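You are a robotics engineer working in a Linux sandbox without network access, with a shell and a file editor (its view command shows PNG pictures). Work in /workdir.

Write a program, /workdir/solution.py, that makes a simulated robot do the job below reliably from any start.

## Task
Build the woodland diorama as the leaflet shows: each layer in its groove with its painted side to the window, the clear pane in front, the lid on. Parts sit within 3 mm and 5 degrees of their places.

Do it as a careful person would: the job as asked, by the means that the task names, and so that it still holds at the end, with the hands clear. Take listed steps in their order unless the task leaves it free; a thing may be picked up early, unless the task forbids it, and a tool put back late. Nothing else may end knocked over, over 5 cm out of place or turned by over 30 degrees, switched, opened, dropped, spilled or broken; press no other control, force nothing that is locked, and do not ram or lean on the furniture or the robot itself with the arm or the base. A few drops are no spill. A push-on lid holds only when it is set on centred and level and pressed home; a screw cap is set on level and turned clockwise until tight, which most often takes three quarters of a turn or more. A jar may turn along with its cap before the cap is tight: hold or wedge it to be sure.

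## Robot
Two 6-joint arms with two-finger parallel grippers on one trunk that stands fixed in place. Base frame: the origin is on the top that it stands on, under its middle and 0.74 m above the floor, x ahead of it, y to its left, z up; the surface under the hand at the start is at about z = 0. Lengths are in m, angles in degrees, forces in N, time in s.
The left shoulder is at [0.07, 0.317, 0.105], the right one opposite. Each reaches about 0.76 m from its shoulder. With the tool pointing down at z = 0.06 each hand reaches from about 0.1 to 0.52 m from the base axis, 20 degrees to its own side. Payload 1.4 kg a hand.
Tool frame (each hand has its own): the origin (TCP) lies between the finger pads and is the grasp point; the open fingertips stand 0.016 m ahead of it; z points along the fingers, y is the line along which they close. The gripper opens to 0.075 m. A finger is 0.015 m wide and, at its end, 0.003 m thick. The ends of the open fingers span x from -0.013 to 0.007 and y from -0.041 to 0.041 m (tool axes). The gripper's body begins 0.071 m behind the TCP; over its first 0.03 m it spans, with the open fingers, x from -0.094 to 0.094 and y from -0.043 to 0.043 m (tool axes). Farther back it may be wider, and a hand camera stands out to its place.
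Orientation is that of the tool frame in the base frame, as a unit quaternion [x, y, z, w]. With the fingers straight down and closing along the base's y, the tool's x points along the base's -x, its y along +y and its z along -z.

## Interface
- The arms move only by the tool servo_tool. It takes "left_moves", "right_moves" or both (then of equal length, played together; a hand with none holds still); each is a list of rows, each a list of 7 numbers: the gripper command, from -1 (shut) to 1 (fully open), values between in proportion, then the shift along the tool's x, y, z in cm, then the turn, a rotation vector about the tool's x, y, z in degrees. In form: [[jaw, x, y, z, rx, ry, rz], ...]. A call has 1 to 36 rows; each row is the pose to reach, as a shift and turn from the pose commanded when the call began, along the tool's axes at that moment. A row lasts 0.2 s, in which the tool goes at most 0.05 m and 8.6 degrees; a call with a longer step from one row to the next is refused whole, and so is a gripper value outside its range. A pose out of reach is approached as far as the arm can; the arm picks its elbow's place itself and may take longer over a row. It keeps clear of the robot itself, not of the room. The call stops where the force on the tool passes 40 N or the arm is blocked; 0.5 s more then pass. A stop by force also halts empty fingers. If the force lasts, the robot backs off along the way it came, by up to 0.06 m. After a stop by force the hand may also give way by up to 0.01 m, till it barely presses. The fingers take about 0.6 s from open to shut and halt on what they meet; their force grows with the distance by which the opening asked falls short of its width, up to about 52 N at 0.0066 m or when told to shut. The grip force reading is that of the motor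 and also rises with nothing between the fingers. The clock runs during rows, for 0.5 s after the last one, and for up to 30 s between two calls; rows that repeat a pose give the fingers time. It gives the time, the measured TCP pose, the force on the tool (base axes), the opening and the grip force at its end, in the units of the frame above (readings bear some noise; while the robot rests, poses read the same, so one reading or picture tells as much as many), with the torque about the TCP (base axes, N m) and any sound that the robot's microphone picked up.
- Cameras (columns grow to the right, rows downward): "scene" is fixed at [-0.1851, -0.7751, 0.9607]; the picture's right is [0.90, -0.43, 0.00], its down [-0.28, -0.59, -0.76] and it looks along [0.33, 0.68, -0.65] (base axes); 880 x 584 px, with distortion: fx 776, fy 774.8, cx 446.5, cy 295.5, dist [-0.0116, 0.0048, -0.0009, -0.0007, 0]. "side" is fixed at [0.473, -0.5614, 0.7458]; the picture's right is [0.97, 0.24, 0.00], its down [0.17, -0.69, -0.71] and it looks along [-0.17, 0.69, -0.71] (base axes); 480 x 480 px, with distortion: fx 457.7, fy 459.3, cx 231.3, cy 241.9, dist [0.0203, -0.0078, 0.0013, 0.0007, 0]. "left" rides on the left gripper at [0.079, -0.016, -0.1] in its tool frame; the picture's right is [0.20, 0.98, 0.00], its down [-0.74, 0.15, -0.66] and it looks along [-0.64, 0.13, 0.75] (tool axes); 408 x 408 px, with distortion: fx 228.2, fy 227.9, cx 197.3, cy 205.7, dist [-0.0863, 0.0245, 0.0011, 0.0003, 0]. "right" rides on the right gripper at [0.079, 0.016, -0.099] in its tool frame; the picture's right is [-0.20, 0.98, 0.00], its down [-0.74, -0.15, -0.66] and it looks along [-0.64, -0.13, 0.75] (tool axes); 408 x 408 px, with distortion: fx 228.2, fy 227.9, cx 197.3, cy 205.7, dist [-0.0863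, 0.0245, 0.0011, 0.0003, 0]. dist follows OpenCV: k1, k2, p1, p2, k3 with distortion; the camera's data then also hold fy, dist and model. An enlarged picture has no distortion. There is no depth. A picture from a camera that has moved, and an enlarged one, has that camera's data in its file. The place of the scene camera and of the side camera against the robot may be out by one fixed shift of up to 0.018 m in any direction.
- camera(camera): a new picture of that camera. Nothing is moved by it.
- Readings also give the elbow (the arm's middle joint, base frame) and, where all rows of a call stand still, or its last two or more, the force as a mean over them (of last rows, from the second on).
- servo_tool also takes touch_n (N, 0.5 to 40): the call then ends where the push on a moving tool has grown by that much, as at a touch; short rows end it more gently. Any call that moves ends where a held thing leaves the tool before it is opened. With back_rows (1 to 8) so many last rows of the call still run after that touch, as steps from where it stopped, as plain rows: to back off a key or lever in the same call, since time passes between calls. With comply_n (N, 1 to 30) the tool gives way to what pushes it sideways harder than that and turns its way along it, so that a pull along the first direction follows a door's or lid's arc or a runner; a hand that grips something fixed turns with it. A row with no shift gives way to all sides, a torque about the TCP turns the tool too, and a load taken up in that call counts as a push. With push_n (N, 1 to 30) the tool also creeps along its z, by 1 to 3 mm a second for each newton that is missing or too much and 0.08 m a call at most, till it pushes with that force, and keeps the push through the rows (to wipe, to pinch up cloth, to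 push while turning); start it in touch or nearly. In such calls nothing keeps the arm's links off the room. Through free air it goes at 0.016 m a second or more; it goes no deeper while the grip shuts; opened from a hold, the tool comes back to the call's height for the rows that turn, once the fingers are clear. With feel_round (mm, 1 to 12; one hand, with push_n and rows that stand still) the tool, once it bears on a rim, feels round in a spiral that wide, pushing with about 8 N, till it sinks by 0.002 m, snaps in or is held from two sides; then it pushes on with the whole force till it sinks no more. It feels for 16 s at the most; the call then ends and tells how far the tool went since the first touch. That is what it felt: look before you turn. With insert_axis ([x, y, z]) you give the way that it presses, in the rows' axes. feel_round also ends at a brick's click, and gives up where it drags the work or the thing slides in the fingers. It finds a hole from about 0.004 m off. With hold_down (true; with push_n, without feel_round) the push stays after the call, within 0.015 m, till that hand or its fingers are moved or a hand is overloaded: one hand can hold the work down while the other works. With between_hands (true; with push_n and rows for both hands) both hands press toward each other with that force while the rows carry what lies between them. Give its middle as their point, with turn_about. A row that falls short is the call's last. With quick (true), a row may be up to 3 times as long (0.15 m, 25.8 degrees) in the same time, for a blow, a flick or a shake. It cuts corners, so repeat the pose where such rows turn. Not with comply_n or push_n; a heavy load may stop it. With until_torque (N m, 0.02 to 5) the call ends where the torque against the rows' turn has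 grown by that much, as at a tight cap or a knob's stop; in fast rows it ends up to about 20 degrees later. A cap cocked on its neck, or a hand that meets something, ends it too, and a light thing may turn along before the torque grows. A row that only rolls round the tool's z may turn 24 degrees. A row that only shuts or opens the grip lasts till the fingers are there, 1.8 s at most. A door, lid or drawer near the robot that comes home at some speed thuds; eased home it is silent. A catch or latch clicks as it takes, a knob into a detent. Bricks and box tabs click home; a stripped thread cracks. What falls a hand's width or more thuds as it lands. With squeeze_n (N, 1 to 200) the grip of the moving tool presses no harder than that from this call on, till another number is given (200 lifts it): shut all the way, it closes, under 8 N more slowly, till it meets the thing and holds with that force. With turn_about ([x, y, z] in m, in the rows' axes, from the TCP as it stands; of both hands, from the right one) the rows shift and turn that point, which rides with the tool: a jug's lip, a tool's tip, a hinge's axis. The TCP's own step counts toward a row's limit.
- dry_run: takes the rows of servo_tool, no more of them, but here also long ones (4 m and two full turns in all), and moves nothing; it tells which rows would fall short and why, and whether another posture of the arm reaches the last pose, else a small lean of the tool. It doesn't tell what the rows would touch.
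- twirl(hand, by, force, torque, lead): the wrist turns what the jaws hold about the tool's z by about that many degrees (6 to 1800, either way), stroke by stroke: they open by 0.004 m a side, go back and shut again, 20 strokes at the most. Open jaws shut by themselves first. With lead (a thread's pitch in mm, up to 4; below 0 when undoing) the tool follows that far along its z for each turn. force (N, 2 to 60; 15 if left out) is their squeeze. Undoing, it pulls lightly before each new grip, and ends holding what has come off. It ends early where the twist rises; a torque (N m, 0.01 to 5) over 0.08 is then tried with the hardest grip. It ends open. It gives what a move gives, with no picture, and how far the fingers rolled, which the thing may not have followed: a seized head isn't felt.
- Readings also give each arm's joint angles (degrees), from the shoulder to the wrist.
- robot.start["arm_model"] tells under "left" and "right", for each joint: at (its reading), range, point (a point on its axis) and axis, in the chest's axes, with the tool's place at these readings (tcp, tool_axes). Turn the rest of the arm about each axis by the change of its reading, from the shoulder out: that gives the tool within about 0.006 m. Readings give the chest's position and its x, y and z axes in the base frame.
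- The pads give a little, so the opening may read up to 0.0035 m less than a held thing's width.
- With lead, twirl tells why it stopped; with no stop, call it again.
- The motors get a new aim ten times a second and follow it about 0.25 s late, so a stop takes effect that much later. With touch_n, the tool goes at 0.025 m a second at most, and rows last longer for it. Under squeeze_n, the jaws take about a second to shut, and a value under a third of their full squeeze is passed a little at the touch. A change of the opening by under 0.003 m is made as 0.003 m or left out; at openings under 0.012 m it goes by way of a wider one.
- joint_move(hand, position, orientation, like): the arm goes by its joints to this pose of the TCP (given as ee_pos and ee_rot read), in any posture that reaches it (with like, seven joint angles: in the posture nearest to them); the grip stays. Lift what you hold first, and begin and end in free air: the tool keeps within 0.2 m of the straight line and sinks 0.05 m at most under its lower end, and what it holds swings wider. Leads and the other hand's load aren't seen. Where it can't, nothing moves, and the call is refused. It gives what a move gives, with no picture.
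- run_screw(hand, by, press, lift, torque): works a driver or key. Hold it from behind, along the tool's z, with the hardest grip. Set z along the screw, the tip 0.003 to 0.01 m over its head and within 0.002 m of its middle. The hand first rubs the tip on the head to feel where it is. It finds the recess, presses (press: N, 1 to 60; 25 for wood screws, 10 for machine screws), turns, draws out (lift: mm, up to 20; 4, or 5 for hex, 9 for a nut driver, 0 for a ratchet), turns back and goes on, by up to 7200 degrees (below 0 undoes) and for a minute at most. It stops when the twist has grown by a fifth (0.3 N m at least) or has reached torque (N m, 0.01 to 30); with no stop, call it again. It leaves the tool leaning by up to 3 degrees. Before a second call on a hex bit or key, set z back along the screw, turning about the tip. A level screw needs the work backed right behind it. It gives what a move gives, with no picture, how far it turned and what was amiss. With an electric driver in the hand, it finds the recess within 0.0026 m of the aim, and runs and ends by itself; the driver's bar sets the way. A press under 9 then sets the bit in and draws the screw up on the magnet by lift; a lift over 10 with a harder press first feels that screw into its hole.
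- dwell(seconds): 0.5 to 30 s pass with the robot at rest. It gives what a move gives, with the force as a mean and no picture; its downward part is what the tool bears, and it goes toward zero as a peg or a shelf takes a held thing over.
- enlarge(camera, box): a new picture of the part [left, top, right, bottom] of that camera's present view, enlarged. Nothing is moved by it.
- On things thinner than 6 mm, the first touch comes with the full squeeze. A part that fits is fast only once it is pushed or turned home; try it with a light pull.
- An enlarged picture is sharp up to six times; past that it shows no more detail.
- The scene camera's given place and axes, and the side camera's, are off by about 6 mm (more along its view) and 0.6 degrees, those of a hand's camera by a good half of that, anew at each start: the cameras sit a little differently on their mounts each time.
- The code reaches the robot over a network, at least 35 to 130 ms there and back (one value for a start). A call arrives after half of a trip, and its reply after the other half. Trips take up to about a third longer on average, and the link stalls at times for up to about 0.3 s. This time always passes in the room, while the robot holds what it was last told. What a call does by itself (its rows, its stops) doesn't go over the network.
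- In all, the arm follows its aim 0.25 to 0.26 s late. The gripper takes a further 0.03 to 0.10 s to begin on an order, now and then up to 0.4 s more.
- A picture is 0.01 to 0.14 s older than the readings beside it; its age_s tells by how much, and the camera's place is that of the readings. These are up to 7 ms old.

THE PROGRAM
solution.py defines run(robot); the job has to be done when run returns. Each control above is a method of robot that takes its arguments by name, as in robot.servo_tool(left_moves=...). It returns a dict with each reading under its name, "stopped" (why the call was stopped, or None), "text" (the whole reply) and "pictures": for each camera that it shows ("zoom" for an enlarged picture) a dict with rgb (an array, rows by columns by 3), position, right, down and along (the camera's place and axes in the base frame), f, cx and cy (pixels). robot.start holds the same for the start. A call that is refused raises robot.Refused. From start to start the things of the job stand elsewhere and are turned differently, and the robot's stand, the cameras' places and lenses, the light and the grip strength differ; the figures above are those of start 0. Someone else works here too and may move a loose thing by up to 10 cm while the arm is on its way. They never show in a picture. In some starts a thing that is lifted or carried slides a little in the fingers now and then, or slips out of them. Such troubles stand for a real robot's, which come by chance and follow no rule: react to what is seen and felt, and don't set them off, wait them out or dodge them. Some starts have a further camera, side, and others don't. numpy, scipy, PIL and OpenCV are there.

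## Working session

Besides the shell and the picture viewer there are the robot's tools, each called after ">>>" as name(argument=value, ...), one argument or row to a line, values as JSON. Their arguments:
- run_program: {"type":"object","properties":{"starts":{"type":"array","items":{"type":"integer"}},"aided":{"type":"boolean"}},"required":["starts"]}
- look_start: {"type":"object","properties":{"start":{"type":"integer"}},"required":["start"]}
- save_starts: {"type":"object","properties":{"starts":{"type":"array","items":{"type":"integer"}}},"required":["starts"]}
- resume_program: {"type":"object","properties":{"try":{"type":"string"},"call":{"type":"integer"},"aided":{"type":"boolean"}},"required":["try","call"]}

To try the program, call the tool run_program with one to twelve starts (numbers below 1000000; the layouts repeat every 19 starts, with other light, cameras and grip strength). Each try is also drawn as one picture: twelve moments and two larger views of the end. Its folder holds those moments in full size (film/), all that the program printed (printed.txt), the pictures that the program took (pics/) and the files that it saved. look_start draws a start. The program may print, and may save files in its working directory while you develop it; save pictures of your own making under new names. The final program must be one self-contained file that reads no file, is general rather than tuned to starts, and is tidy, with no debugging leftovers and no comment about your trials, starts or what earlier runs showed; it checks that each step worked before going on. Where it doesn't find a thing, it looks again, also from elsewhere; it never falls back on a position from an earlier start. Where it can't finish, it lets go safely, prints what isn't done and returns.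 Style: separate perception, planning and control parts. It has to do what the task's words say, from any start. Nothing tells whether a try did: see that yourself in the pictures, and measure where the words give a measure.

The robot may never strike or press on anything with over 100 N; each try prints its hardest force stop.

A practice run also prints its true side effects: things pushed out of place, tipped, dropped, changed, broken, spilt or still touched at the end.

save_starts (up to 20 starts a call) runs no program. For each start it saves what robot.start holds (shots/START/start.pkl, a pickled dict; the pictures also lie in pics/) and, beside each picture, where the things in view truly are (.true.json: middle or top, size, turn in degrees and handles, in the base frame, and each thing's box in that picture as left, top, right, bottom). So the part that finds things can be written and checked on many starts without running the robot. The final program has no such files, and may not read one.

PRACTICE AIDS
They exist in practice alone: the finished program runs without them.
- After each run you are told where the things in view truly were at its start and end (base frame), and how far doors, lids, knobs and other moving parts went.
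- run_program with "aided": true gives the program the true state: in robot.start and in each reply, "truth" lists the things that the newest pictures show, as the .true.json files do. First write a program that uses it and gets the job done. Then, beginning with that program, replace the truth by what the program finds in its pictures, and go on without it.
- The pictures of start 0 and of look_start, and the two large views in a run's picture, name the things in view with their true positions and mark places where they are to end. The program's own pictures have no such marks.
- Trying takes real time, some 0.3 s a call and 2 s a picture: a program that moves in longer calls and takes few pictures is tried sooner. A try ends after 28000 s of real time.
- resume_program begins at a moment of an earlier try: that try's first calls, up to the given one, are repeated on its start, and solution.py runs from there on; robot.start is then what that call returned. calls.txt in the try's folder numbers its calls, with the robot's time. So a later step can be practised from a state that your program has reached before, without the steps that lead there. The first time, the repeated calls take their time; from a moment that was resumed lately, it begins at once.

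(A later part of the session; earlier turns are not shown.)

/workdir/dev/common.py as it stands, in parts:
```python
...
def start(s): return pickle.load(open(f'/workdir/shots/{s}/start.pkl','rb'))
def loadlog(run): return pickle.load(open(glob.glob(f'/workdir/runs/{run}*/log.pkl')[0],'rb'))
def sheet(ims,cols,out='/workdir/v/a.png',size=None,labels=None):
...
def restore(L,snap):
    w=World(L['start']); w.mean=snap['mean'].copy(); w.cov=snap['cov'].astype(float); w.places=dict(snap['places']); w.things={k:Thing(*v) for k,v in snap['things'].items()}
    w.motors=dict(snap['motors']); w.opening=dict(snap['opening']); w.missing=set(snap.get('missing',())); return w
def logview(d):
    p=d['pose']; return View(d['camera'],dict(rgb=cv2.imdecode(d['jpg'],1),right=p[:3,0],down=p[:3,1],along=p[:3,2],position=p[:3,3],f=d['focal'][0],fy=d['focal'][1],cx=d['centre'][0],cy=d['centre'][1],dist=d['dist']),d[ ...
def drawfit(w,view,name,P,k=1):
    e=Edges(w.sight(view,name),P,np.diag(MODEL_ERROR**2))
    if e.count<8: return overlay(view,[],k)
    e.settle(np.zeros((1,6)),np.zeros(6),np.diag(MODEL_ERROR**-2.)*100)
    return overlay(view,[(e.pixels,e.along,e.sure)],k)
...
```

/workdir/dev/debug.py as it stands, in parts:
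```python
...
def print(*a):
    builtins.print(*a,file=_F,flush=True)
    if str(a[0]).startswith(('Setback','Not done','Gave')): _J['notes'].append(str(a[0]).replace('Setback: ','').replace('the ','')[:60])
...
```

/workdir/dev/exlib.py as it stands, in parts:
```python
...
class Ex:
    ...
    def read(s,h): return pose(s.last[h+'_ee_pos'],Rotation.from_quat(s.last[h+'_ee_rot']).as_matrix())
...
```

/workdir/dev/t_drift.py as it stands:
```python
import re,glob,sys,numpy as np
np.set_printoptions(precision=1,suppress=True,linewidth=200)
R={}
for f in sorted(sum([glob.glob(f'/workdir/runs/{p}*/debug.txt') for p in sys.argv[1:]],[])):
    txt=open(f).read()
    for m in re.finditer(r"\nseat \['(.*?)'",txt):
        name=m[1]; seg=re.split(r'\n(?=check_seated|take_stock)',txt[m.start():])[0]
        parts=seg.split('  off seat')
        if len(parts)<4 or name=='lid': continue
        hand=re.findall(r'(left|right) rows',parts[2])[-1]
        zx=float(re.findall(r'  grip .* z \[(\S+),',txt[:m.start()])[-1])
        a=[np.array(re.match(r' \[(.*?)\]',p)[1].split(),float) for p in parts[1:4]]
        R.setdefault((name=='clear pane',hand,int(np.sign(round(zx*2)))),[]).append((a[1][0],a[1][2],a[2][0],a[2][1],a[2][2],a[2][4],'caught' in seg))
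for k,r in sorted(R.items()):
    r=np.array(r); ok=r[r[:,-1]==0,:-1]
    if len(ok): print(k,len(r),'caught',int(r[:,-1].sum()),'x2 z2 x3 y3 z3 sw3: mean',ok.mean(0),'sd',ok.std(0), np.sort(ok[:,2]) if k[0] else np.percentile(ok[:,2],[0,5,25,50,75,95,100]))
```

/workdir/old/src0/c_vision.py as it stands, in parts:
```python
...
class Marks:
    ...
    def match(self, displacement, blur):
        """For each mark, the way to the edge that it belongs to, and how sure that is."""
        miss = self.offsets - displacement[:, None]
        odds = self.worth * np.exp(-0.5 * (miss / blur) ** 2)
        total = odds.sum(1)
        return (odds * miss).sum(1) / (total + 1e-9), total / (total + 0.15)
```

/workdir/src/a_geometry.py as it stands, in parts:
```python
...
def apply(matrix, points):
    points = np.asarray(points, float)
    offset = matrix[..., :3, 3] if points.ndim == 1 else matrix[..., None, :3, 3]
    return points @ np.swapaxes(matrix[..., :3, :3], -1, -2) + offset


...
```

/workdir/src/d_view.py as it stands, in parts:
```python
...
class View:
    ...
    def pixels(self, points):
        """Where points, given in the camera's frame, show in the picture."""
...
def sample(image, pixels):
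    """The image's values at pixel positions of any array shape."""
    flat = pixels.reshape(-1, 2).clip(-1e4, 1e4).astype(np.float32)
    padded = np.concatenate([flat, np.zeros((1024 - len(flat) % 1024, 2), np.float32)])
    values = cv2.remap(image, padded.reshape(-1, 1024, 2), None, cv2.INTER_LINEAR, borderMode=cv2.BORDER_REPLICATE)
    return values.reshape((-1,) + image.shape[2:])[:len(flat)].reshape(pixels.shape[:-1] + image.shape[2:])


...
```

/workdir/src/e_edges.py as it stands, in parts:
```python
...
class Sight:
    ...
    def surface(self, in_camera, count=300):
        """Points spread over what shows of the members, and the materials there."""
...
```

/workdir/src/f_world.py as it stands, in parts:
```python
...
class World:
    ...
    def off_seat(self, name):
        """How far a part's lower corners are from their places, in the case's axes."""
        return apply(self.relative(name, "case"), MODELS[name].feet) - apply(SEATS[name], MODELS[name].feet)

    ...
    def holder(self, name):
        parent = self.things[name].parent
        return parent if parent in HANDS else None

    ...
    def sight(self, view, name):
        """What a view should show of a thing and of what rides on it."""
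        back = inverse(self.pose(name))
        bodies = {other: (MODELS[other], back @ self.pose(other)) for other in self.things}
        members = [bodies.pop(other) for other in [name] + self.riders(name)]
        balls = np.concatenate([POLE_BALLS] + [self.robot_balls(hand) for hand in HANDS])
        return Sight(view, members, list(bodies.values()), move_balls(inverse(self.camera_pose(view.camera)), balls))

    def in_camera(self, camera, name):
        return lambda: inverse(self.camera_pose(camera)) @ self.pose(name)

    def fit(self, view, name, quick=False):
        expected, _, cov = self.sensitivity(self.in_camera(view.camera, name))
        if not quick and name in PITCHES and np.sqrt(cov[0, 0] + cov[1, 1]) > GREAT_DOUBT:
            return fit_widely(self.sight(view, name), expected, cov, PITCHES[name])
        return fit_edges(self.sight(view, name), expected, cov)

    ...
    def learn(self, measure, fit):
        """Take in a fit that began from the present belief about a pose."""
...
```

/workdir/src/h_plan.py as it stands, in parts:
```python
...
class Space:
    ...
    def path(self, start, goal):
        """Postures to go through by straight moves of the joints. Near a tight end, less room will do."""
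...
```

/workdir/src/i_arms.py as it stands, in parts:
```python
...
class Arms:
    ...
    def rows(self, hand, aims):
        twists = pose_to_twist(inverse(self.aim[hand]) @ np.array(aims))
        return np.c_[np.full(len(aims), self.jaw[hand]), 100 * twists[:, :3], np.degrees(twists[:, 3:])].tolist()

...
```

>>> run_program(
  starts=[278,282,283,284,285,286,287,288,290,297],
)

```text
start 278: the program ran to its end; ended at 554 s after 305 calls; force stops 0; side effects: none; picture: runs/049_start278/film.png
truly, at the start (base frame, m): diorama case middle [0.256, 0.119, 0.062], turned -105.0 degrees; blue sky layer middle [0.367, 0.404, 0.058], turned -101.0 degrees; purple mountain layer middle [0.234, 0.428, 0.058], turned -101.0 degrees; teal hill layer middle [0.268, -0.198, 0.058], turned -92.0 degrees; green fir layer middle [0.455, 0.387, 0.058], turned -101.0 degrees; yellow fence layer middle [0.323, 0.412, 0.058], turned -101.0 degrees; red toadstool layer middle [0.411, 0.395, 0.058], turned -101.0 degrees; black bough layer middle [0.279, 0.42, 0.058], turned -101.0 degrees; clear pane middle [0.226, -0.197, 0.058], turned -92.0 degrees; skylight lid middle [0.39, -0.203, 0.036], turned -92.0 degrees; lid board middle [0.348, -0.201, 0.014], turned -92.0 degrees; layer rack middle [0.345, 0.408, 0.014], turned -101.0 degrees; floral paper pad middle [0.63, -0.325, 0.006], turned -88.0 degrees; diorama leaflet middle [0.627, 0.084, 0.133], turned -90.0 degrees
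truly, at the end (base frame, m): diorama case middle [0.256, 0.119, 0.062], turned -105.0 degrees; blue sky layer middle [0.323, 0.101, 0.072], turned -105.0 degrees; purple mountain layer middle [0.304, 0.106, 0.072], turned -105.0 degrees; teal hill layer middle [0.285, 0.11, 0.072], turned -105.0 degrees; green fir layer middle [0.266, 0.117, 0.072], turned -105.0 degrees; yellow fence layer middle [0.246, 0.121, 0.072], turned -105.0 degrees; red toadstool layer middle [0.227, 0.127, 0.072], turned -105.0 degrees; black bough layer middle [0.207, 0.131, 0.072], turned -104.0 degrees; clear pane middle [0.188, 0.136, 0.072], turned -105.0 degrees; skylight lid middle [0.255, 0.119, 0.125], turned -105.0 degrees; layer rack middle [0.345, 0.408, 0.014], turned -101.0 degrees; lid board middle [0.348, -0.201, 0.014], turned -92.0 degrees; floral paper pad middle [0.63, -0.325, 0.006], turned -88.0 degrees; diorama leaflet middle [0.627, 0.084, 0.133], turned -90.0 degrees; ledger paper pad middle [0.63, 0.56, 0.006], turned -93.0 degrees
done=9 real=824 cpu=90 calls=305 red layer is out of reach.

start 282: the program ran to its end; ended at 477 s after 279 calls; force stops 0; side effects: none; picture: runs/049_start282/film.png
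truly, at the start (base frame, m): diorama case middle [0.385, 0.128, 0.062], turned -99.0 degrees; blue sky layer middle [0.343, 0.41, 0.058], turned -81.0 degrees; purple mountain layer middle [0.21, 0.388, 0.058], turned -81.0 degrees; teal hill layer middle [0.278, -0.204, 0.058], turned -87.0 degrees; green fir layer middle [0.432, 0.424, 0.058], turned -81.0 degrees; yellow fence layer middle [0.299, 0.403, 0.058], turned -81.0 degrees; red toadstool layer middle [0.387, 0.417, 0.058], turned -81.0 degrees; black bough layer middle [0.254, 0.396, 0.058], turned -81.0 degrees; clear pane middle [0.236, -0.206, 0.058], turned -87.0 degrees; skylight lid middle [0.4, -0.197, 0.036], turned -87.0 degrees; lid board middle [0.358, -0.2, 0.014], turned -87.0 degrees; floral paper pad middle [0.63, -0.325, 0.006], turned -88.0 degrees; layer rack middle [0.321, 0.406, 0.014], turned -81.0 degrees; door lever middle [-0.111, 0.772, 0.281], turned to -0.0 degrees (shut 0.0, open 40.0); diorama leaflet middle [0.624, 0.049, 0.133], turned -88.0 degrees
truly, at the end (base frame, m): diorama case middle [0.304, 0.179, 0.062], turned -97.0 degrees; blue sky layer middle [0.374, 0.171, 0.072], turned -97.0 degrees; purple mountain layer middle [0.354, 0.174, 0.072], turned -97.0 degrees; teal hill layer middle [0.334, 0.175, 0.072], turned -97.0 degrees; green fir layer middle [0.315, 0.178, 0.072], turned -97.0 degrees; yellow fence layer middle [0.295, 0.181, 0.072], turned -97.0 degrees; red toadstool layer middle [0.275, 0.183, 0.072], turned -97.0 degrees; black bough layer middle [0.254, 0.185, 0.072], turned -97.0 degrees; clear pane middle [0.235, 0.188, 0.072], turned -97.0 degrees; skylight lid middle [0.304, 0.178, 0.125], turned -97.0 degrees; layer rack middle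 [0.321, 0.406, 0.014], turned -81.0 degrees; lid board middle [0.358, -0.2, 0.014], turned -87.0 degrees; floral paper pad middle [0.63, -0.325, 0.006], turned -88.0 degrees; diorama leaflet middle [0.624, 0.049, 0.133], turned -88.0 degrees; ledger paper pad middle [0.63, 0.56, 0.006], turned -93.0 degrees
truly, parts that move: door lever turns from 0 (shut) to 40 (open) degrees: -0 at the start, -0 to -0 on the way, -0 at the end
done=9 real=765 cpu=89 calls=279

start 283: the program ran to its end; ended at 534 s after 300 calls; force stops 0; side effects: none; picture: runs/049_start283/film.png
truly, at the start (base frame, m): diorama case middle [0.235, -0.207, 0.062], turned -113.0 degrees; blue sky layer middle [0.333, 0.122, 0.058], turned -89.0 degrees; purple mountain layer middle [0.198, 0.12, 0.058], turned -89.0 degrees; teal hill layer middle [0.211, -0.445, 0.058], turned -104.0 degrees; green fir layer middle [0.423, 0.123, 0.058], turned -89.0 degrees; yellow fence layer middle [0.288, 0.121, 0.058], turned -89.0 degrees; red toadstool layer middle [0.378, 0.122, 0.058], turned -89.0 degrees; black bough layer middle [0.243, 0.12, 0.058], turned -89.0 degrees; clear pane middle [0.17, -0.435, 0.058], turned -104.0 degrees; skylight lid middle [0.329, -0.475, 0.036], turned -104.0 degrees; diorama leaflet middle [0.573, -0.164, 0.133], turned -88.0 degrees; ledger paper pad middle [0.58, 0.31, 0.006], turned -93.0 degrees; layer rack middle [0.311, 0.121, 0.014], turned -89.0 degrees; lid board middle [0.288, -0.465, 0.014], turned -104.0 degrees; floral paper pad middle [0.58, -0.575, 0.006], turned -88.0 degrees
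truly, at the end (base frame, m): diorama case middle [0.236, -0.208, 0.062], turned -114.0 degrees; blue sky layer middle [0.3, -0.236, 0.072], turned -113.0 degrees; purple mountain layer middle [0.281, -0.228, 0.072], turned -114.0 degrees; teal hill layer middle [0.263, -0.219, 0.072], turned -114.0 degrees; green fir layer middle [0.245, -0.211, 0.072], turned -114.0 degrees; yellow fence layer middle [0.227, -0.203, 0.072], turned -114.0 degrees; red toadstool layer middle [0.208, -0.196, 0.072], turned -114.0 degrees; black bough layer middle [0.189, -0.188, 0.072], turned -114.0 degrees; clear pane middle [0.171, -0.18, 0.072], turned -114.0 degrees; skylight lid middle [0.236, -0.207, 0.125], turned -113.0 degrees; lid board middle [0.288, -0.465, 0.014], turned -104.0 degrees; layer rack middle [0.311, 0.121, 0.014], turned -89.0 degrees; diorama leaflet middle [0.573, -0.164, 0.133], turned -88.0 degrees; ledger paper pad middle [0.58, 0.31, 0.006], turned -93.0 degrees; floral paper pad middle [0.58, -0.575, 0.006], turned -88.0 degrees
done=9 real=828 cpu=75 calls=300

start 284: the program ran to its end; ended at 561 s after 308 calls; force stops 0; side effects: none; picture: runs/049_start284/film.png
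truly, at the start (base frame, m): diorama case middle [0.276, -0.21, 0.062], turned -79.0 degrees; blue sky layer middle [0.268, 0.081, 0.058], turned -102.0 degrees; purple mountain layer middle [0.136, 0.11, 0.058], turned -102.0 degrees; teal hill layer middle [0.208, -0.484, 0.058], turned -80.0 degrees; green fir layer middle [0.356, 0.062, 0.058], turned -102.0 degrees; yellow fence layer middle [0.224, 0.091, 0.058], turned -102.0 degrees; red toadstool layer middle [0.312, 0.071, 0.058], turned -102.0 degrees; black bough layer middle [0.18, 0.1, 0.058], turned -102.0 degrees; clear pane middle [0.166, -0.491, 0.058], turned -80.0 degrees; skylight lid middle [0.328, -0.463, 0.036], turned -80.0 degrees; diorama leaflet middle [0.559, -0.2, 0.133], turned -90.0 degrees; ledger paper pad middle [0.58, 0.31, 0.006], turned -93.0 degrees; lid board middle [0.287, -0.47, 0.014], turned -80.0 degrees; layer rack middle [0.246, 0.086, 0.014], turned -102.0 degrees; floral paper pad middle [0.58, -0.575, 0.006], turned -88.0 degrees
truly, at the end (base frame, m): diorama case middle [0.276, -0.21, 0.062], turned -79.0 degrees; blue sky layer middle [0.345, -0.196, 0.072], turned -79.0 degrees; purple mountain layer middle [0.326, -0.201, 0.072], turned -79.0 degrees; teal hill layer middle [0.306, -0.205, 0.072], turned -79.0 degrees; green fir layer middle [0.286, -0.208, 0.072], turned -79.0 degrees; yellow fence layer middle [0.267, -0.211, 0.072], turned -79.0 degrees; red toadstool layer middle [0.247, -0.216, 0.072], turned -79.0 degrees; black bough layer middle [0.227, -0.219, 0.072], turned -79.0 degrees; clear pane middle [0.208, -0.223, 0.072], turned -79.0 degrees; skylight lid middle [0.276, -0.21, 0.125], turned -79.0 degrees; lid board middle [0.287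, -0.47, 0.014], turned -80.0 degrees; diorama leaflet middle [0.559, -0.2, 0.133], turned -90.0 degrees; ledger paper pad middle [0.58, 0.31, 0.006], turned -93.0 degrees; layer rack middle [0.247, 0.086, 0.014], turned -102.0 degrees; floral paper pad middle [0.58, -0.575, 0.006], turned -88.0 degrees
done=9 real=894 cpu=94 calls=308

start 285: the program ran to its end; ended at 500 s after 280 calls; force stops 0; side effects: none; picture: runs/049_start285/film.png
truly, at the start (base frame, m): diorama case middle [0.358, 0.141, 0.062], turned -93.0 degrees; blue sky layer middle [0.339, 0.395, 0.058], turned -103.0 degrees; purple mountain layer middle [0.207, 0.426, 0.058], turned -103.0 degrees; teal hill layer middle [0.258, -0.196, 0.058], turned -106.0 degrees; green fir layer middle [0.426, 0.375, 0.058], turned -103.0 degrees; yellow fence layer middle [0.295, 0.406, 0.058], turned -103.0 degrees; red toadstool layer middle [0.383, 0.385, 0.058], turned -103.0 degrees; black bough layer middle [0.251, 0.416, 0.058], turned -103.0 degrees; clear pane middle [0.218, -0.185, 0.058], turned -106.0 degrees; skylight lid middle [0.375, -0.229, 0.036], turned -106.0 degrees; lid board middle [0.335, -0.218, 0.014], turned -106.0 degrees; layer rack middle [0.317, 0.4, 0.014], turned -103.0 degrees; floral paper pad middle [0.63, -0.325, 0.006], turned -88.0 degrees; diorama leaflet middle [0.633, 0.05, 0.133], turned -90.0 degrees
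truly, at the end (base frame, m): diorama case middle [0.358, 0.141, 0.062], turned -93.0 degrees; blue sky layer middle [0.428, 0.139, 0.072], turned -93.0 degrees; purple mountain layer middle [0.408, 0.139, 0.072], turned -93.0 degrees; teal hill layer middle [0.389, 0.139, 0.072], turned -93.0 degrees; green fir layer middle [0.368, 0.142, 0.072], turned -93.0 degrees; yellow fence layer middle [0.348, 0.141, 0.072], turned -93.0 degrees; red toadstool layer middle [0.328, 0.144, 0.072], turned -93.0 degrees; black bough layer middle [0.309, 0.143, 0.072], turned -93.0 degrees; clear pane middle [0.289, 0.146, 0.072], turned -93.0 degrees; skylight lid middle [0.359, 0.142, 0.125], turned -93.0 degrees; layer rack middle [0.317, 0.4, 0.014], turned -103.0 degrees; lid board middle [0.335, -0.218, 0.014], turned -106.0 degrees; floral paper pad middle [0.63, -0.325, 0.006], turned -88.0 degrees; ledger paper pad middle [0.63, 0.56, 0.006], turned -93.0 degrees; diorama leaflet middle [0.633, 0.05, 0.133], turned -90.0 degrees
done=9 real=795 cpu=89 calls=280

start 286: the program ran to its end; ended at 676 s after 375 calls; force stops 0; side effects: none; picture: runs/049_start286/film.png
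truly, at the start (base frame, m): diorama case middle [0.3, 0.125, 0.062], turned -66.0 degrees; blue sky layer middle [0.333, 0.415, 0.058], turned -97.0 degrees; purple mountain layer middle [0.199, 0.431, 0.058], turned -97.0 degrees; teal hill layer middle [0.269, -0.213, 0.058], turned -96.0 degrees; green fir layer middle [0.423, 0.404, 0.058], turned -97.0 degrees; yellow fence layer middle [0.289, 0.42, 0.058], turned -97.0 degrees; red toadstool layer middle [0.378, 0.409, 0.058], turned -97.0 degrees; black bough layer middle [0.244, 0.426, 0.058], turned -97.0 degrees; clear pane middle [0.228, -0.209, 0.058], turned -96.0 degrees; skylight lid middle [0.391, -0.226, 0.036], turned -96.0 degrees; lid board middle [0.349, -0.222, 0.014], turned -96.0 degrees; layer rack middle [0.311, 0.418, 0.014], turned -97.0 degrees; floral paper pad middle [0.63, -0.325, 0.006], turned -88.0 degrees; door lever middle [-0.111, 0.772, 0.281], turned to -0.0 degrees (shut 0.0, open 40.0); diorama leaflet middle [0.622, 0.05, 0.133], turned -89.0 degrees
truly, at the end (base frame, m): diorama case middle [0.3, 0.125, 0.062], turned -66.0 degrees; blue sky layer middle [0.364, 0.153, 0.072], turned -66.0 degrees; purple mountain layer middle [0.347, 0.145, 0.072], turned -66.0 degrees; teal hill layer middle [0.327, 0.138, 0.072], turned -66.0 degrees; green fir layer middle [0.31, 0.129, 0.072], turned -66.0 degrees; yellow fence layer middle [0.291, 0.121, 0.072], turned -66.0 degrees; red toadstool layer middle [0.273, 0.113, 0.072], turned -66.0 degrees; black bough layer middle [0.255, 0.105, 0.072], turned -66.0 degrees; clear pane middle [0.236, 0.097, 0.072], turned -66.0 degrees; skylight lid middle [0.3, 0.125, 0.125], turned -66.0 degrees; layer rack middle [0.311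, 0.418, 0.014], turned -97.0 degrees; lid board middle [0.349, -0.222, 0.014], turned -96.0 degrees; floral paper pad middle [0.63, -0.325, 0.006], turned -88.0 degrees; ledger paper pad middle [0.63, 0.56, 0.006], turned -93.0 degrees
truly, parts that move: door lever turns from 0 (shut) to 40 (open) degrees: -0 at the start, -0 to -0 on the way, -0 at the end
done=9 real=1045 cpu=104 calls=375 black layer is not where it was expected.

start 287: the program ran to its end; ended at 736 s after 361 calls; force stops 0; side effects: none; picture: runs/049_start287/film.png
truly, at the start (base frame, m): diorama case middle [0.261, -0.261, 0.062], turned -119.0 degrees; blue sky layer middle [0.265, 0.12, 0.058], turned -87.0 degrees; purple mountain layer middle [0.13, 0.114, 0.058], turned -87.0 degrees; teal hill layer middle [0.151, -0.528, 0.058], turned -92.0 degrees; green fir layer middle [0.355, 0.125, 0.058], turned -87.0 degrees; yellow fence layer middle [0.22, 0.118, 0.058], turned -87.0 degrees; red toadstool layer middle [0.31, 0.122, 0.058], turned -87.0 degrees; black bough layer middle [0.175, 0.116, 0.058], turned -87.0 degrees; clear pane middle [0.109, -0.527, 0.058], turned -92.0 degrees; skylight lid middle [0.273, -0.533, 0.036], turned -92.0 degrees; diorama leaflet middle [0.519, -0.247, 0.133], turned -93.0 degrees; ledger paper pad middle [0.53, 0.26, 0.006], turned -93.0 degrees; layer rack middle [0.243, 0.119, 0.014], turned -87.0 degrees; lid board middle [0.231, -0.532, 0.014], turned -92.0 degrees; floral paper pad middle [0.53, -0.625, 0.006], turned -88.0 degrees
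truly, at the end (base frame, m): diorama case middle [0.262, -0.187, 0.062], turned -109.0 degrees; blue sky layer middle [0.328, -0.209, 0.072], turned -109.0 degrees; purple mountain layer middle [0.309, -0.204, 0.072], turned -109.0 degrees; teal hill layer middle [0.289, -0.197, 0.072], turned -109.0 degrees; green fir layer middle [0.271, -0.189, 0.072], turned -109.0 degrees; yellow fence layer middle [0.252, -0.184, 0.072], turned -109.0 degrees; red toadstool layer middle [0.233, -0.177, 0.072], turned -109.0 degrees; black bough layer middle [0.214, -0.171, 0.072], turned -109.0 degrees; clear pane middle [0.196, -0.164, 0.072], turned -109.0 degrees; skylight lid middle [0.261, -0.187, 0.125], turned -109.0 degrees; diorama leaflet middle [0.519, -0.247, 0.133], turned -93.0 degrees; ledger paper pad middle [0.53, 0.26, 0.006], turned -93.0 degrees; lid board middle [0.231, -0.532, 0.014], turned -92.0 degrees; layer rack middle [0.243, 0.119, 0.014], turned -87.0 degrees; floral paper pad middle [0.53, -0.625, 0.006], turned -88.0 degrees
done=9 real=1095 cpu=144 calls=361 case is not where it was expected. | stopped in row 4 (right hand): held thing left tool; command

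start 288: the program ran to its end; ended at 461 s after 269 calls; force stops 0; side effects: none; picture: runs/049_start288/film.png
truly, at the start (base frame, m): diorama case middle [0.274, 0.119, 0.062], turned -62.0 degrees; blue sky layer middle [0.36, 0.37, 0.058], turned -86.0 degrees; purple mountain layer middle [0.226, 0.361, 0.058], turned -86.0 degrees; teal hill layer middle [0.258, -0.228, 0.058], turned -79.0 degrees; green fir layer middle [0.45, 0.376, 0.058], turned -86.0 degrees; yellow fence layer middle [0.315, 0.367, 0.058], turned -86.0 degrees; red toadstool layer middle [0.405, 0.373, 0.058], turned -86.0 degrees; black bough layer middle [0.27, 0.364, 0.058], turned -86.0 degrees; clear pane middle [0.217, -0.236, 0.058], turned -79.0 degrees; skylight lid middle [0.378, -0.205, 0.036], turned -79.0 degrees; lid board middle [0.337, -0.213, 0.014], turned -79.0 degrees; layer rack middle [0.338, 0.368, 0.014], turned -86.0 degrees; floral paper pad middle [0.63, -0.325, 0.006], turned -88.0 degrees; door lever middle [-0.111, 0.772, 0.281], turned to -0.0 degrees (shut 0.0, open 40.0)
truly, at the end (base frame, m): diorama case middle [0.274, 0.119, 0.062], turned -62.0 degrees; blue sky layer middle [0.335, 0.153, 0.072], turned -62.0 degrees; purple mountain layer middle [0.318, 0.144, 0.072], turned -62.0 degrees; teal hill layer middle [0.3, 0.134, 0.072], turned -62.0 degrees; green fir layer middle [0.283, 0.124, 0.072], turned -62.0 degrees; yellow fence layer middle [0.266, 0.114, 0.072], turned -62.0 degrees; red toadstool layer middle [0.247, 0.105, 0.072], turned -62.0 degrees; black bough layer middle [0.23, 0.095, 0.072], turned -62.0 degrees; clear pane middle [0.213, 0.085, 0.072], turned -62.0 degrees; skylight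 lid middle [0.274, 0.119, 0.125], turned -62.0 degrees; layer rack middle [0.338, 0.368, 0.014], turned -86.0 degrees; lid board middle [0.337, -0.213, 0.014], turned -79.0 degrees; diorama leaflet middle [0.618, 0.158, 0.133], turned -93.0 degrees; floral paper pad middle [0.63, -0.325, 0.006], turned -88.0 degrees; ledger paper pad middle [0.63, 0.56, 0.006], turned -93.0 degrees
truly, parts that move: door lever turns from 0 (shut) to 40 (open) degrees: -0 at the start, -0 to -0 on the way, -0 at the end
done=9 real=735 cpu=87 calls=269

start 290: the program ran to its end; ended at 518 s after 291 calls; force stops 0; side effects: none; picture: runs/049_start290/film.png
truly, at the start (base frame, m): diorama case middle [0.275, -0.209, 0.062], turned -79.0 degrees; blue sky layer middle [0.294, 0.157, 0.058], turned -82.0 degrees; purple mountain layer middle [0.16, 0.138, 0.058], turned -82.0 degrees; teal hill layer middle [0.191, -0.445, 0.058], turned -98.0 degrees; green fir layer middle [0.383, 0.17, 0.058], turned -82.0 degrees; yellow fence layer middle [0.249, 0.151, 0.058], turned -82.0 degrees; red toadstool layer middle [0.338, 0.163, 0.058], turned -82.0 degrees; black bough layer middle [0.205, 0.145, 0.058], turned -82.0 degrees; clear pane middle [0.149, -0.439, 0.058], turned -98.0 degrees; skylight lid middle [0.311, -0.462, 0.036], turned -98.0 degrees; diorama leaflet middle [0.577, -0.165, 0.133], turned -88.0 degrees; ledger paper pad middle [0.58, 0.31, 0.006], turned -93.0 degrees; layer rack middle [0.272, 0.154, 0.014], turned -82.0 degrees; lid board middle [0.27, -0.456, 0.014], turned -98.0 degrees; floral paper pad middle [0.58, -0.575, 0.006], turned -88.0 degrees
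truly, at the end (base frame, m): diorama case middle [0.275, -0.209, 0.062], turned -79.0 degrees; blue sky layer middle [0.344, -0.195, 0.072], turned -79.0 degrees; purple mountain layer middle [0.324, -0.199, 0.072], turned -79.0 degrees; teal hill layer middle [0.305, -0.204, 0.072], turned -79.0 degrees; green fir layer middle [0.285, -0.206, 0.072], turned -79.0 degrees; yellow fence layer middle [0.265, -0.211, 0.072], turned -79.0 degrees; red toadstool layer middle [0.245, -0.215, 0.072], turned -79.0 degrees; black bough layer middle [0.226, -0.22, 0.072], turned -79.0 degrees; clear pane middle [0.206, -0.223, 0.072], turned -79.0 degrees; skylight lid middle [0.274, -0.209, 0.125], turned -79.0 degrees; lid board middle [0.27, -0.456, 0.014], turned -98.0 degrees; layer rack middle [0.272, 0.154, 0.014], turned -82.0 degrees; diorama leaflet middle [0.577, -0.165, 0.133], turned -88.0 degrees; ledger paper pad middle [0.58, 0.31, 0.006], turned -93.0 degrees; floral paper pad middle [0.58, -0.575, 0.006], turned -88.0 degrees
done=9 real=821 cpu=80 calls=291

start 297: the program ran to its end; ended at 794 s after 417 calls; force stops 0; side effects: none; picture: runs/049_start297/film.png
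truly, at the start (base frame, m): diorama case middle [0.256, 0.119, 0.062], turned -105.0 degrees; blue sky layer middle [0.367, 0.404, 0.058], turned -101.0 degrees; purple mountain layer middle [0.234, 0.428, 0.058], turned -101.0 degrees; teal hill layer middle [0.268, -0.198, 0.058], turned -92.0 degrees; green fir layer middle [0.455, 0.387, 0.058], turned -101.0 degrees; yellow fence layer middle [0.323, 0.412, 0.058], turned -101.0 degrees; red toadstool layer middle [0.411, 0.395, 0.058], turned -101.0 degrees; black bough layer middle [0.279, 0.42, 0.058], turned -101.0 degrees; clear pane middle [0.226, -0.197, 0.058], turned -92.0 degrees; skylight lid middle [0.39, -0.203, 0.036], turned -92.0 degrees; lid board middle [0.348, -0.201, 0.014], turned -92.0 degrees; layer rack middle [0.345, 0.408, 0.014], turned -101.0 degrees; floral paper pad middle [0.63, -0.325, 0.006], turned -88.0 degrees; door lever middle [-0.111, 0.772, 0.281], turned to -0.0 degrees (shut 0.0, open 40.0); diorama leaflet middle [0.627, 0.084, 0.133], turned -90.0 degrees
truly, at the end (base frame, m): diorama case middle [0.256, 0.119, 0.062], turned -105.0 degrees; blue sky layer middle [0.324, 0.102, 0.072], turned -105.0 degrees; purple mountain layer middle [0.304, 0.106, 0.072], turned -105.0 degrees; teal hill layer middle [0.285, 0.112, 0.072], turned -105.0 degrees; green fir layer middle [0.266, 0.117, 0.072], turned -105.0 degrees; yellow fence layer middle [0.246, 0.121, 0.072], turned -105.0 degrees; red toadstool layer middle [0.227, 0.127, 0.072], turned -105.0 degrees; black bough layer middle [0.207, 0.132, 0.072], turned -105.0 degrees; clear pane middle [0.188, 0.138, 0.072], turned -105.0 degrees; skylight lid middle [0.255, 0.119, 0.125], turned -105.0 degrees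; layer rack middle [0.344, 0.408, 0.014], turned -101.0 degrees; lid board middle [0.348, -0.201, 0.014], turned -92.0 degrees; floral paper pad middle [0.63, -0.325, 0.006], turned -88.0 degrees; diorama leaflet middle [0.627, 0.084, 0.133], turned -90.0 degrees; ledger paper pad middle [0.63, 0.56, 0.006], turned -93.0 degrees
truly, parts that move: door lever turns from 0 (shut) to 40 (open) degrees: -0 at the start, -0 to -0 on the way, -0 at the end
done=9 real=1122 cpu=143 calls=417 teal layer caught on rim. | red layer is out of reach. | black layer is out of reach. | stopped in row 7 (left hand): held thing left tool; commande | clear pane caught on rim. | clear pane caught on rim.
```

```bash
cd /workdir/dev; export OMP_NUM_THREADS=1; cp -r ../src ../old/src_049; python t_drift.py 049; grep -c "RESCUE case" ../runs/049*/debug.txt | tr '\n' ' '; echo; grep -h INSPECT ../runs/049*/debug.txt | cut -c1-70; grep -B14 -A12 "Setback" ../runs/049_start286/debug.txt | cut -c1-135; echo ======; grep -v "fit#" ../runs/049_start297/debug.txt | grep -B8 "caught" | cut -c1-135
```

```text
(False, 'left', 0) 13 caught 0 x2 z2 x3 y3 z3 sw3: mean [-0.2 87.3 -0.1  0.3 70.8  0.2] sd [1.  0.6 0.5 0.3 0.7 0.4] [-0.9 -0.9 -0.6 -0.1  0.4  0.6  0.7]
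(False, 'left', 1) 28 caught 0 x2 z2 x3 y3 z3 sw3: mean [-1.1 86.3 -0.4 -0.1 71.2  0.2] sd [1.2 1.8 0.5 0.3 1.4 0.3] [-1.4 -1.1 -0.7 -0.4 -0.1  0.2  0.9]
(False, 'right', -1) 27 caught 1 x2 z2 x3 y3 z3 sw3: mean [ 1.6 86.3  0.3 -0.  70.9 -0.1] sd [1.2 1.6 0.5 0.4 1.3 0.2] [-0.9 -0.8  0.   0.3  0.7  1.   1.1]
(False, 'right', 0) 3 caught 0 x2 z2 x3 y3 z3 sw3: mean [ 0.9 87.7 -0.5  0.3 71.4  0.2] sd [0.7 0.5 0.8 0.2 0.7 0.1] [-1.3 -1.2 -1.1 -0.8 -0.2  0.4  0.5]
(True, 'left', 1) 7 caught 0 x2 z2 x3 y3 z3 sw3: mean [-3.  84.8  0.3  0.  71.   0.1] sd [0.9 2.  0.9 0.4 0.9 0.3] [-0.6 -0.3  0.1  0.1  0.1  0.4  2.3]
(True, 'right', -1) 5 caught 2 x2 z2 x3 y3 z3 sw3: mean [-0.1 84.   1.   0.1 71.1 -0.2] sd [2.3 2.  0.4 0.2 0.4 0.1] [0.4 1.1 1.4]
../runs/049_start278/debug.txt:0 ../runs/049_start282/debug.txt:0 ../runs/049_start283/debug.txt:0 ../runs/049_start284/debug.txt:0 ../runs/049_start285/debug.txt:0 ../runs/049_start286/debug.txt:0 ../runs/049_start287/debug.txt:0 ../runs/049_start288/debug.txt:0 ../runs/049_start290/debug.txt:0 ../runs/049_start297/debug.txt:0 
  INSPECT case [-0.1 -1.6  0.   0.   0.   0.1]
  INSPECT case [-0.9 -0.6  0.   0.   0.   0. ]
  INSPECT case [-0.7  0.1  0.   0.   0.  -0.1]
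  INSPECT case [0.1 0.3 0.  0.  0.  0. ]
  INSPECT case [-1.5 -4.2  0.   0.   0.   0.1]
  INSPECT case [ 1.1 -1.2  0.   0.   0.  -0.4]
  INSPECT case [  0. -40.   0.   0.   0.   0.]
  INSPECT case [0.1 0.5 0.  0.  0.  0.2]
  INSPECT case [-0.1  0.8  0.   0.   0.   0. ]
  INSPECT case [ 0.9  0.8  0.   0.   0.  -0.1]
  INSPECT case [1.2 0.1 0.  0.  0.  0.1]
  INSPECT black layer [-0.1  0.  -0.2  0.1  0.   0. ]
  SEATED red layer [0. 0. 0. 0. 0. 0.]
pick ['black layer'] t=484.9 real=795 call=263
      call264 left rows13 lag [-0.3  0.2 -0.5  0.9  0.4  0.2] strain 2.2 F [0.4, 0.3, -1.0] w 0.0362 
      call265 right rows2 lag [ 0.1 -0.4  0.2  0.3  0.1  0.3] strain 2.4 F [-0.6, 0.0, -1.6] w 0.0362 
      call266 right rows17 lag [-0.1  0.3 -0.6  0.4 -0.1  0.1] strain 2.0 F [-1.6, -0.9, 0.7] w 0.0362 
    fit#289 right rack 0.72 n209 c0.41/225 [-0.3  4.3  1.9  0.   0.2 -0.6]
    fit#290 right black layer 0.73 n99 c0.12/109 [ 0.2 -0.1  0.1 -0.1  0.   0. ]
    fit#291 side rack 0.75 n198 c0.91/206 [ 0.5 -2.7 -0.4  0.  -0.1  0.4]
    fit#292 side black layer 0.76 n30 c0.81/41 [ 0.1 -0.2  0.  -0.2  0.   0.1]
      call269 right rows9 lag [ 0.   0.2  0.5 -0.8  0.1  0. ] strain 2.9 F [-0.1, 0.9, 0.9] w 0.0362 
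    fit#293 right rack 0.66 n269 c0.51/332 [-0.5 -0.7 -0.3  0.  -0.1 -0.1]
    fit#294 right black layer 0.73 n67 c0.19/147 [-0.4 -0.3 -0.1 -0.2  0.  -0.1]
      call271 right rows2 lag [ 0.1  0.2  0.4 -0.8 -0.   0.1] strain 2.6 F [0.0, 0.4, 0.8] w 0.0362 
      call272 right rows8 lag [ 0.1 -0.2 -0.4  1.  -0.1  0.1] strain 3.3 F [-0.1, -1.2, -1.1] w 0.0362 
Setback: the black layer is not where it was expected.
take_stock ['black layer'] t=501.3 real=810 call=272
locate ['rack'] t=501.3 real=810 call=272
    fit#295 right rack 0.71 n196 c0.37/212 [-1.  -1.1  2.2  0.   0.2  0. ]
locate ['case'] t=501.3 real=811 call=273
    fit#296 scene case 0.77 n211 c0.78/661 [ 1.7  0.2 -0.1  0.   0.   0.7]
      call275 left rows31 lag [ 0.1 -0.1  0.1  0.6 -0.6 -0.4] strain 2.7 F [0.1, 0.5, 0.6] w 0.0362 
    fit#297 left rack 0.70 n528 c0.76/541 [ 6.5 -1.2 -2.3 -0.2 -0.7  0. ]
    fit#298 left black layer 0.70 n168 c0.63/279 [ 1.3 -0.5  0.  -0.2  0.   0. ]
    fit#299 right rack 0.72 n186 c0.41/206 [ 0.  -0.2 -0.2 -0.1 -0.1  0. ]
    fit#300 right black layer 0.69 n79 c0.19/123 [ 0.1  0.   0.   0.1 -0.1  0. ]
    fit#301 scene rack 0.72 n173 c0.88/185 [-0.1  1.4 -0.3  0.  -0.1  0. ]
    fit#302 scene black layer 0.79 n26 c0.84/33 [ 0.2  0.2  0.   0.1  0.  -0.1]
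======
      call99 right rows3 lag [-0.2 -0.   0.1 -0.9 -0.1  0.4] strain 3.7 F [-0.6, -2.5, -1.4] w 0.003 
      call100 right rows3 lag [-0.1  0.2 -0.8  0.  -0.1  0.3] strain 3.9 F [1.3, 2.5, 1.1] w 0.003 
      call101 right rows3 lag [-0.1  0.4 -0.9  0.5 -0.   0.3] strain 2.1 F [-1.1, -1.1, -1.7] w 0.003 
      call102 right rows3 lag [-0.2  0.3 -0.7  0.5 -0.   0.4] strain 1.4 F [-1.3, -0.8, -2.2] w 0.003 
  settled 2.5 in 4
      call103 right rows8 lag [-0.2  0.5 -0.1  0.6 -0.2 -0.2] strain 5.2 F [0.0, 2.2, 8.7] w 0.003 
  off seat [ 6.7  4.1 77.   0.7 -4.1 -0.4] in hand [ 7.3 -0.2  1.6  0.  -5.3  0. ]
      call106 right rows7 lag [-0.   0.6 -0.7  0.8 -0.   0.3] strain 2.0 F [-1.6, -3.6, -3.0] w 0.003 
Setback: the teal layer caught on the rim.
--
      call340 right rows3 lag [ 0.1  0.2 -0.7 -0.6  0.1 -0.2] strain 5.6 F [-0.7, -1.0, -1.4] w 0.0032 
      call341 right rows3 lag [ 0.1  0.2 -0.3 -0.3  0.3 -0.3] strain 2.8 F [-0.8, -2.4, -2.4] w 0.0032 
      call342 right rows3 lag [-0.   0.2 -0.3  0.1  0.4 -0.3] strain 1.0 F [-0.5, -3.5, -2.3] w 0.0032 
      call343 right rows3 lag [-0.   0.4 -0.6  0.4  0.5 -0.4] strain 1.1 F [-0.3, -3.5, -2.7] w 0.0032 
  settled 3.2 in 4
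      call344 right rows8 lag [-0.1  0.1  0.6 -0.1  0.1 -0.3] strain 4.6 F [0.8, -1.4, 7.9] w 0.0032 
  off seat [-4.9  0.8 81.1  0.2 -0.4 -0.4] in hand [ 9.  -0.3  1.5  0.4 -2.7 -0.1]
      call347 right rows7 lag [ 0.1  0.4 -0.5  0.7  0.1  0. ] strain 2.2 F [-0.7, -3.9, -3.0] w 0.0032 
Setback: the clear pane caught on the rim.
--
  off seat [  4.6   1.4 112.7   0.2  -0.7  -0.2] in hand [ 0.7 -0.1  0.3  0.4 -0.3 -0.1]
      call354 right rows11 lag [ 0.2 -0.3  0.1 -0.9  0.1 -0.1] strain 4.4 F [0.7, 3.3, 0.3] w 0.0032 
  off seat [ 3.6  1.7 88.   0.1 -0.9 -0.3] in hand [ 2.6  0.   1.1  0.5 -0.7 -0.1]
      call357 right rows3 lag [ 0.  -0.6  0.8 -1.4  0.3 -0.1] strain 3.3 F [0.4, 1.6, 1.3] w 0.0032 
  settled 1.4 in 1
      call358 right rows8 lag [ 0.  -0.6  0.7 -1.8  0.1 -0.2] strain 5.7 F [0.8, 3.6, 0.3] w 0.0032 
  off seat [ 8.3 -0.2 69.9  0.1 -0.5 -0.1] in hand [ 8.5  0.1  0.5  0.6 -0.4 -0.1]
      call361 right rows7 lag [ 0.1  0.1 -0.1  0.4  0.  -0. ] strain 1.8 F [-0.1, -2.6, -3.7] w 0.0032 
Setback: the clear pane caught on the rim.
```

```bash
cd /workdir/dev && export OMP_NUM_THREADS=1; grep -B3 "off seat \[ 8.3 -0.2" ../runs/049_start297/debug.txt | cut -c1-120;  grep -B24 "off seat \[-4.9  0.8" ../runs/049_start297/debug.txt | grep "clear pane\|off seat" | cut -c1-120; python - <<'E'
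from common import *
import re
ims=[]
L=loadlog('049_start286')
for i in 290,294,298:
    e=L['log'][i]; w=restore(L,e['world']); v=logview(e['view']); s=w.sight(v,e['name']); p,m=s.surface(e['fit'][0]); c=sample(v.smooth,v.pixels(apply(e['fit'][0],p)))
    print(i,{int(k):(int((m==k).sum()),np.median(c[m==k],0).round().tolist()) for k in set(m)},v.cast); ims.append(drawfit(w,v,e['name'],e['fit'][0]))
L=loadlog('049_start297'); txt=open('../runs/049_start297/debug.txt').read()
a=txt[:txt.index('off seat [ 8.3 -0.2')]; ids=[int(x) for x in re.findall(r'fit#(\d+) \w+ clear',a)][-4:]
for i in ids[0],ids[2],ids[3]:
    e=L['log'][i]; ims.append(drawfit(restore(L,e['world']),logview(e['view']),e['name'],e['fit'][0]))
sheet(ims,3,size=400)
r=[(m[1],float(m[2]),float(m[4]),f[14:-10]) for f in glob.glob('/workdir/runs/04[4689]*/debug.txt') for m in re.finditer(r'fit#\d+ \w+ (\w+) (?:layer|pane) ([\d.]+) n(\d+) c([\d.]+)',open(f).read()) if int(m[3])>=25 and float(m[2])>.52 and float(m[4])<.24]
print(r)
E
```

```text
    fit#400 left clear pane 0.68 n75 c0.72/128 [ 5.   0.2 -0.7  0.   0.1  0. ]
    fit#401 right case 0.65 n527 c0.54/1874 [ 0.  -1.3 -0.5  0.   0.   0. ]
    fit#402 right clear pane 0.59 n86 c0.46/164 [ 0.   0.2 -0.1  0.   0.1  0. ]
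  off seat [ 8.3 -0.2 69.9  0.1 -0.5 -0.1] in hand [ 8.5  0.1  0.5  0.6 -0.4 -0.1]
seat ['clear pane'] t=665.4 real=953 call=332
    fit#377 left clear pane 0.79 n29 c0.91/44 [ 1.9 -0.8 -0.4  0.  -0.2  0. ]
    fit#379 right clear pane 0.63 n78 c0.51/166 [-1.2 -0.2 -0.7  0.2  0.   0.1]
  off seat [  2.   -0.9 112.3   0.2  -0.7   0.5] in hand [ 0.2 -0.1  0.2  0.2  0.   0.1]
    fit#381 left clear pane 0.70 n50 c0.97/104 [ 7.4  0.  -0.1  0.  -0.6 -0.1]
    fit#383 right clear pane 0.59 n84 c0.47/149 [-0.1  0.  -0.1  0.   0.   0. ]
  off seat [ 9.6  0.  85.8  0.1 -1.2 -0.1] in hand [ 7.5 -0.2  0.4  0.3 -0.3  0. ]
    fit#385 left clear pane 0.67 n60 c0.75/128 [ 0.7  0.3  2.1 -0.1 -2.2  0. ]
    fit#387 right clear pane 0.63 n80 c0.48/151 [-1.4 -0.4 -0.2  0.1  0.  -0.2]
  off seat [-4.9  0.8 81.1  0.2 -0.4 -0.4] in hand [ 9.  -0.3  1.5  0.4 -2.7 -0.1]
290 {15: (107, [35.0, 29.0, 24.0])} 1.0
294 {15: (146, [34.0, 28.0, 23.0])} 1.0
298 {5: (55, [123.0, 108.0, 89.0]), 15: (217, [68.0, 64.0, 57.0])} 1.0
[('purple', 0.64, 0.01, '044_start255'), ('purple', 0.66, 0.2, '044_start255'), ('purple', 0.54, 0.02, '044_start255'), ('purple', 0.68, 0.01, '044_start255'), ('purple', 0.6, 0.03, '044_start255'), ('purple', 0.56, 0.02, '044_start255'), ('purple', 0.59, 0.02, '044_start255'), ('purple', 0.58, 0.02, '044_start255'), ('purple', 0.66, 0.01, '044_start255'), ('black', 0.8, 0.22, '049_start278'), ('blue', 0.68, 0.22, '049_start286'), ('black', 0.73, 0.12, '049_start286'), ('black', 0.73, 0.19, '049_start286'), ('black', 0.69, 0.19, '049_start286'), ('black', 0.7, 0.22, '049_start286'), ('black', 0.72, 0.2, '049_start286'), ('clear', 0.54, 0.17, '049_start283'), ('clear', 0.68, 0.14, '044_start259'), ('yellow', 0.73, 0.23, '046_start264'), ('yellow', 0.71, 0.22, '046_start264'), ('yellow',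 0.72, 0.2, '046_start264'), ('yellow', 0.74, 0.23, '046_start264'), ('yellow', 0.75, 0.21, '046_start264'), ('clear', 0.55, 0.13, '046_start264')]
```

View /workdir/v/a.png

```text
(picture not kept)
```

```bash
cd /workdir/dev && export OMP_NUM_THREADS=1 OPENBLAS_NUM_THREADS=1; cat > t_order.py <<'E'
from common import *
import re
which=sys.argv[1]; rows=[]
for f in sorted(sum([glob.glob(f'/workdir/runs/{p}*/debug.txt') for p in sys.argv[2:]],[])):
    if not os.path.exists(f[:-9]+'log.pkl'): continue
    txt=open(f).read(); L=pickle.load(open(f[:-9]+'log.pkl','rb')); log=L['log']
    for m in re.finditer(r"\nseat \['(.*?)'",txt):
        name=m[1]; seg=re.split(r'\n(?=check_seated|take_stock)',txt[m.start():])[0]; parts=seg.split('  off seat')
        if len(parts)<4 or not re.match(which,name) or 'INSPECT' in seg: continue
        for k,p in enumerate(parts[:3]):
            ids=[int(x) for x in re.findall(r'fit#(\d+) \w+ case',p)]; views=[logview(log[i]['view']) for i in ids]; o=[]
            for own in 0,1:
                w=restore(L,log[ids[0]]['world']); hand=w.holder(name); met=n=0
                for v in sorted(views,key=lambda v:-own*(v.camera==hand)):
                    for t in 'case',name:
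                        ft=w.fit(v,t)
                        if ft.count>=25 and ft.score>.52: w.learn(w.in_camera(v.camera,t),ft)
                    met+=ft.score*ft.count; n+=ft.count
                o+=[met/n,1000*w.off_seat(name)[:,0].mean()]
            rows.append((k,'caught' in seg,*o))
            if abs(o[1]-o[3])>1.5: print(f[14:-10],name[:5],k,'caught' in seg,np.round(o,2))
r=np.array(rows); print(len(r),'scores',r[:,[2,4]].mean(0),'x3 rms',np.sqrt((r[(r[:,0]==2)&(r[:,1]==0)][:,[3,5]]**2).mean(0)))
E
(python t_order.py clear 041 044 046 048 049 > /tmp/o1.txt 2>&1 &  python t_order.py 'black|teal|red|lid' 046 049 > /tmp/o2.txt 2>&1; wait); cat /tmp/o1.txt /tmp/o2.txt
```

```text
041_start245 clear 0 True [  0.71 -10.62   0.75 -14.1 ]
041_start245 clear 0 True [ 0.72 -0.62  0.72  1.18]
041_start245 clear 2 True [0.71 3.69 0.71 2.13]
041_start245 clear 0 True [0.72 0.16 0.72 2.63]
044_start256 clear 0 False [  0.76 -11.91   0.76  -8.96]
044_start258 clear 0 True [ 0.76 -3.28  0.69 -0.26]
044_start258 clear 0 False [ 0.68 -0.87  0.67  1.16]
044_start259 clear 1 False [ 0.69 -2.31  0.68  0.66]
044_start260 clear 0 False [0.69 4.71 0.72 1.98]
044_start289 clear 1 False [ 0.74 -1.45  0.74 -3.14]
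048_start278 clear 0 True [0.7  8.16 0.69 6.04]
048_start278 clear 1 True [ 0.63 -1.58  0.66  0.62]
048_start278 clear 1 False [0.64 2.75 0.6  1.09]
048_start279 clear 0 False [0.65 1.73 0.67 5.19]
048_start279 clear 1 False [0.69 7.07 0.66 2.5 ]
049_start282 clear 0 False [ 0.7   4.95  0.65 -0.08]
049_start283 clear 0 False [ 0.69 -7.45  0.71 -2.15]
049_start283 clear 2 False [0.62 2.27 0.61 0.6 ]
049_start297 clear 1 True [0.61 8.93 0.64 2.95]
049_start297 clear 2 True [ 0.65 -5.34  0.67 -8.1 ]
049_start297 clear 2 True [0.63 8.31 0.66 1.52]
162 scores [0.7128 0.7071] x3 rms [1.1796 1.1045]
046_start255 black 2 False [ 0.75 -1.06  0.74  0.5 ]
046_start262 black 2 False [0.78 0.73 0.56 5.16]
049_start284 black 0 False [ 0.76 -0.94  0.74 -2.74]
049_start297 teal  0 True [ 0.68 -8.57  0.77 -0.78]
231 scores [0.7776 0.7767] x3 rms [0.6424 0.8706]
```

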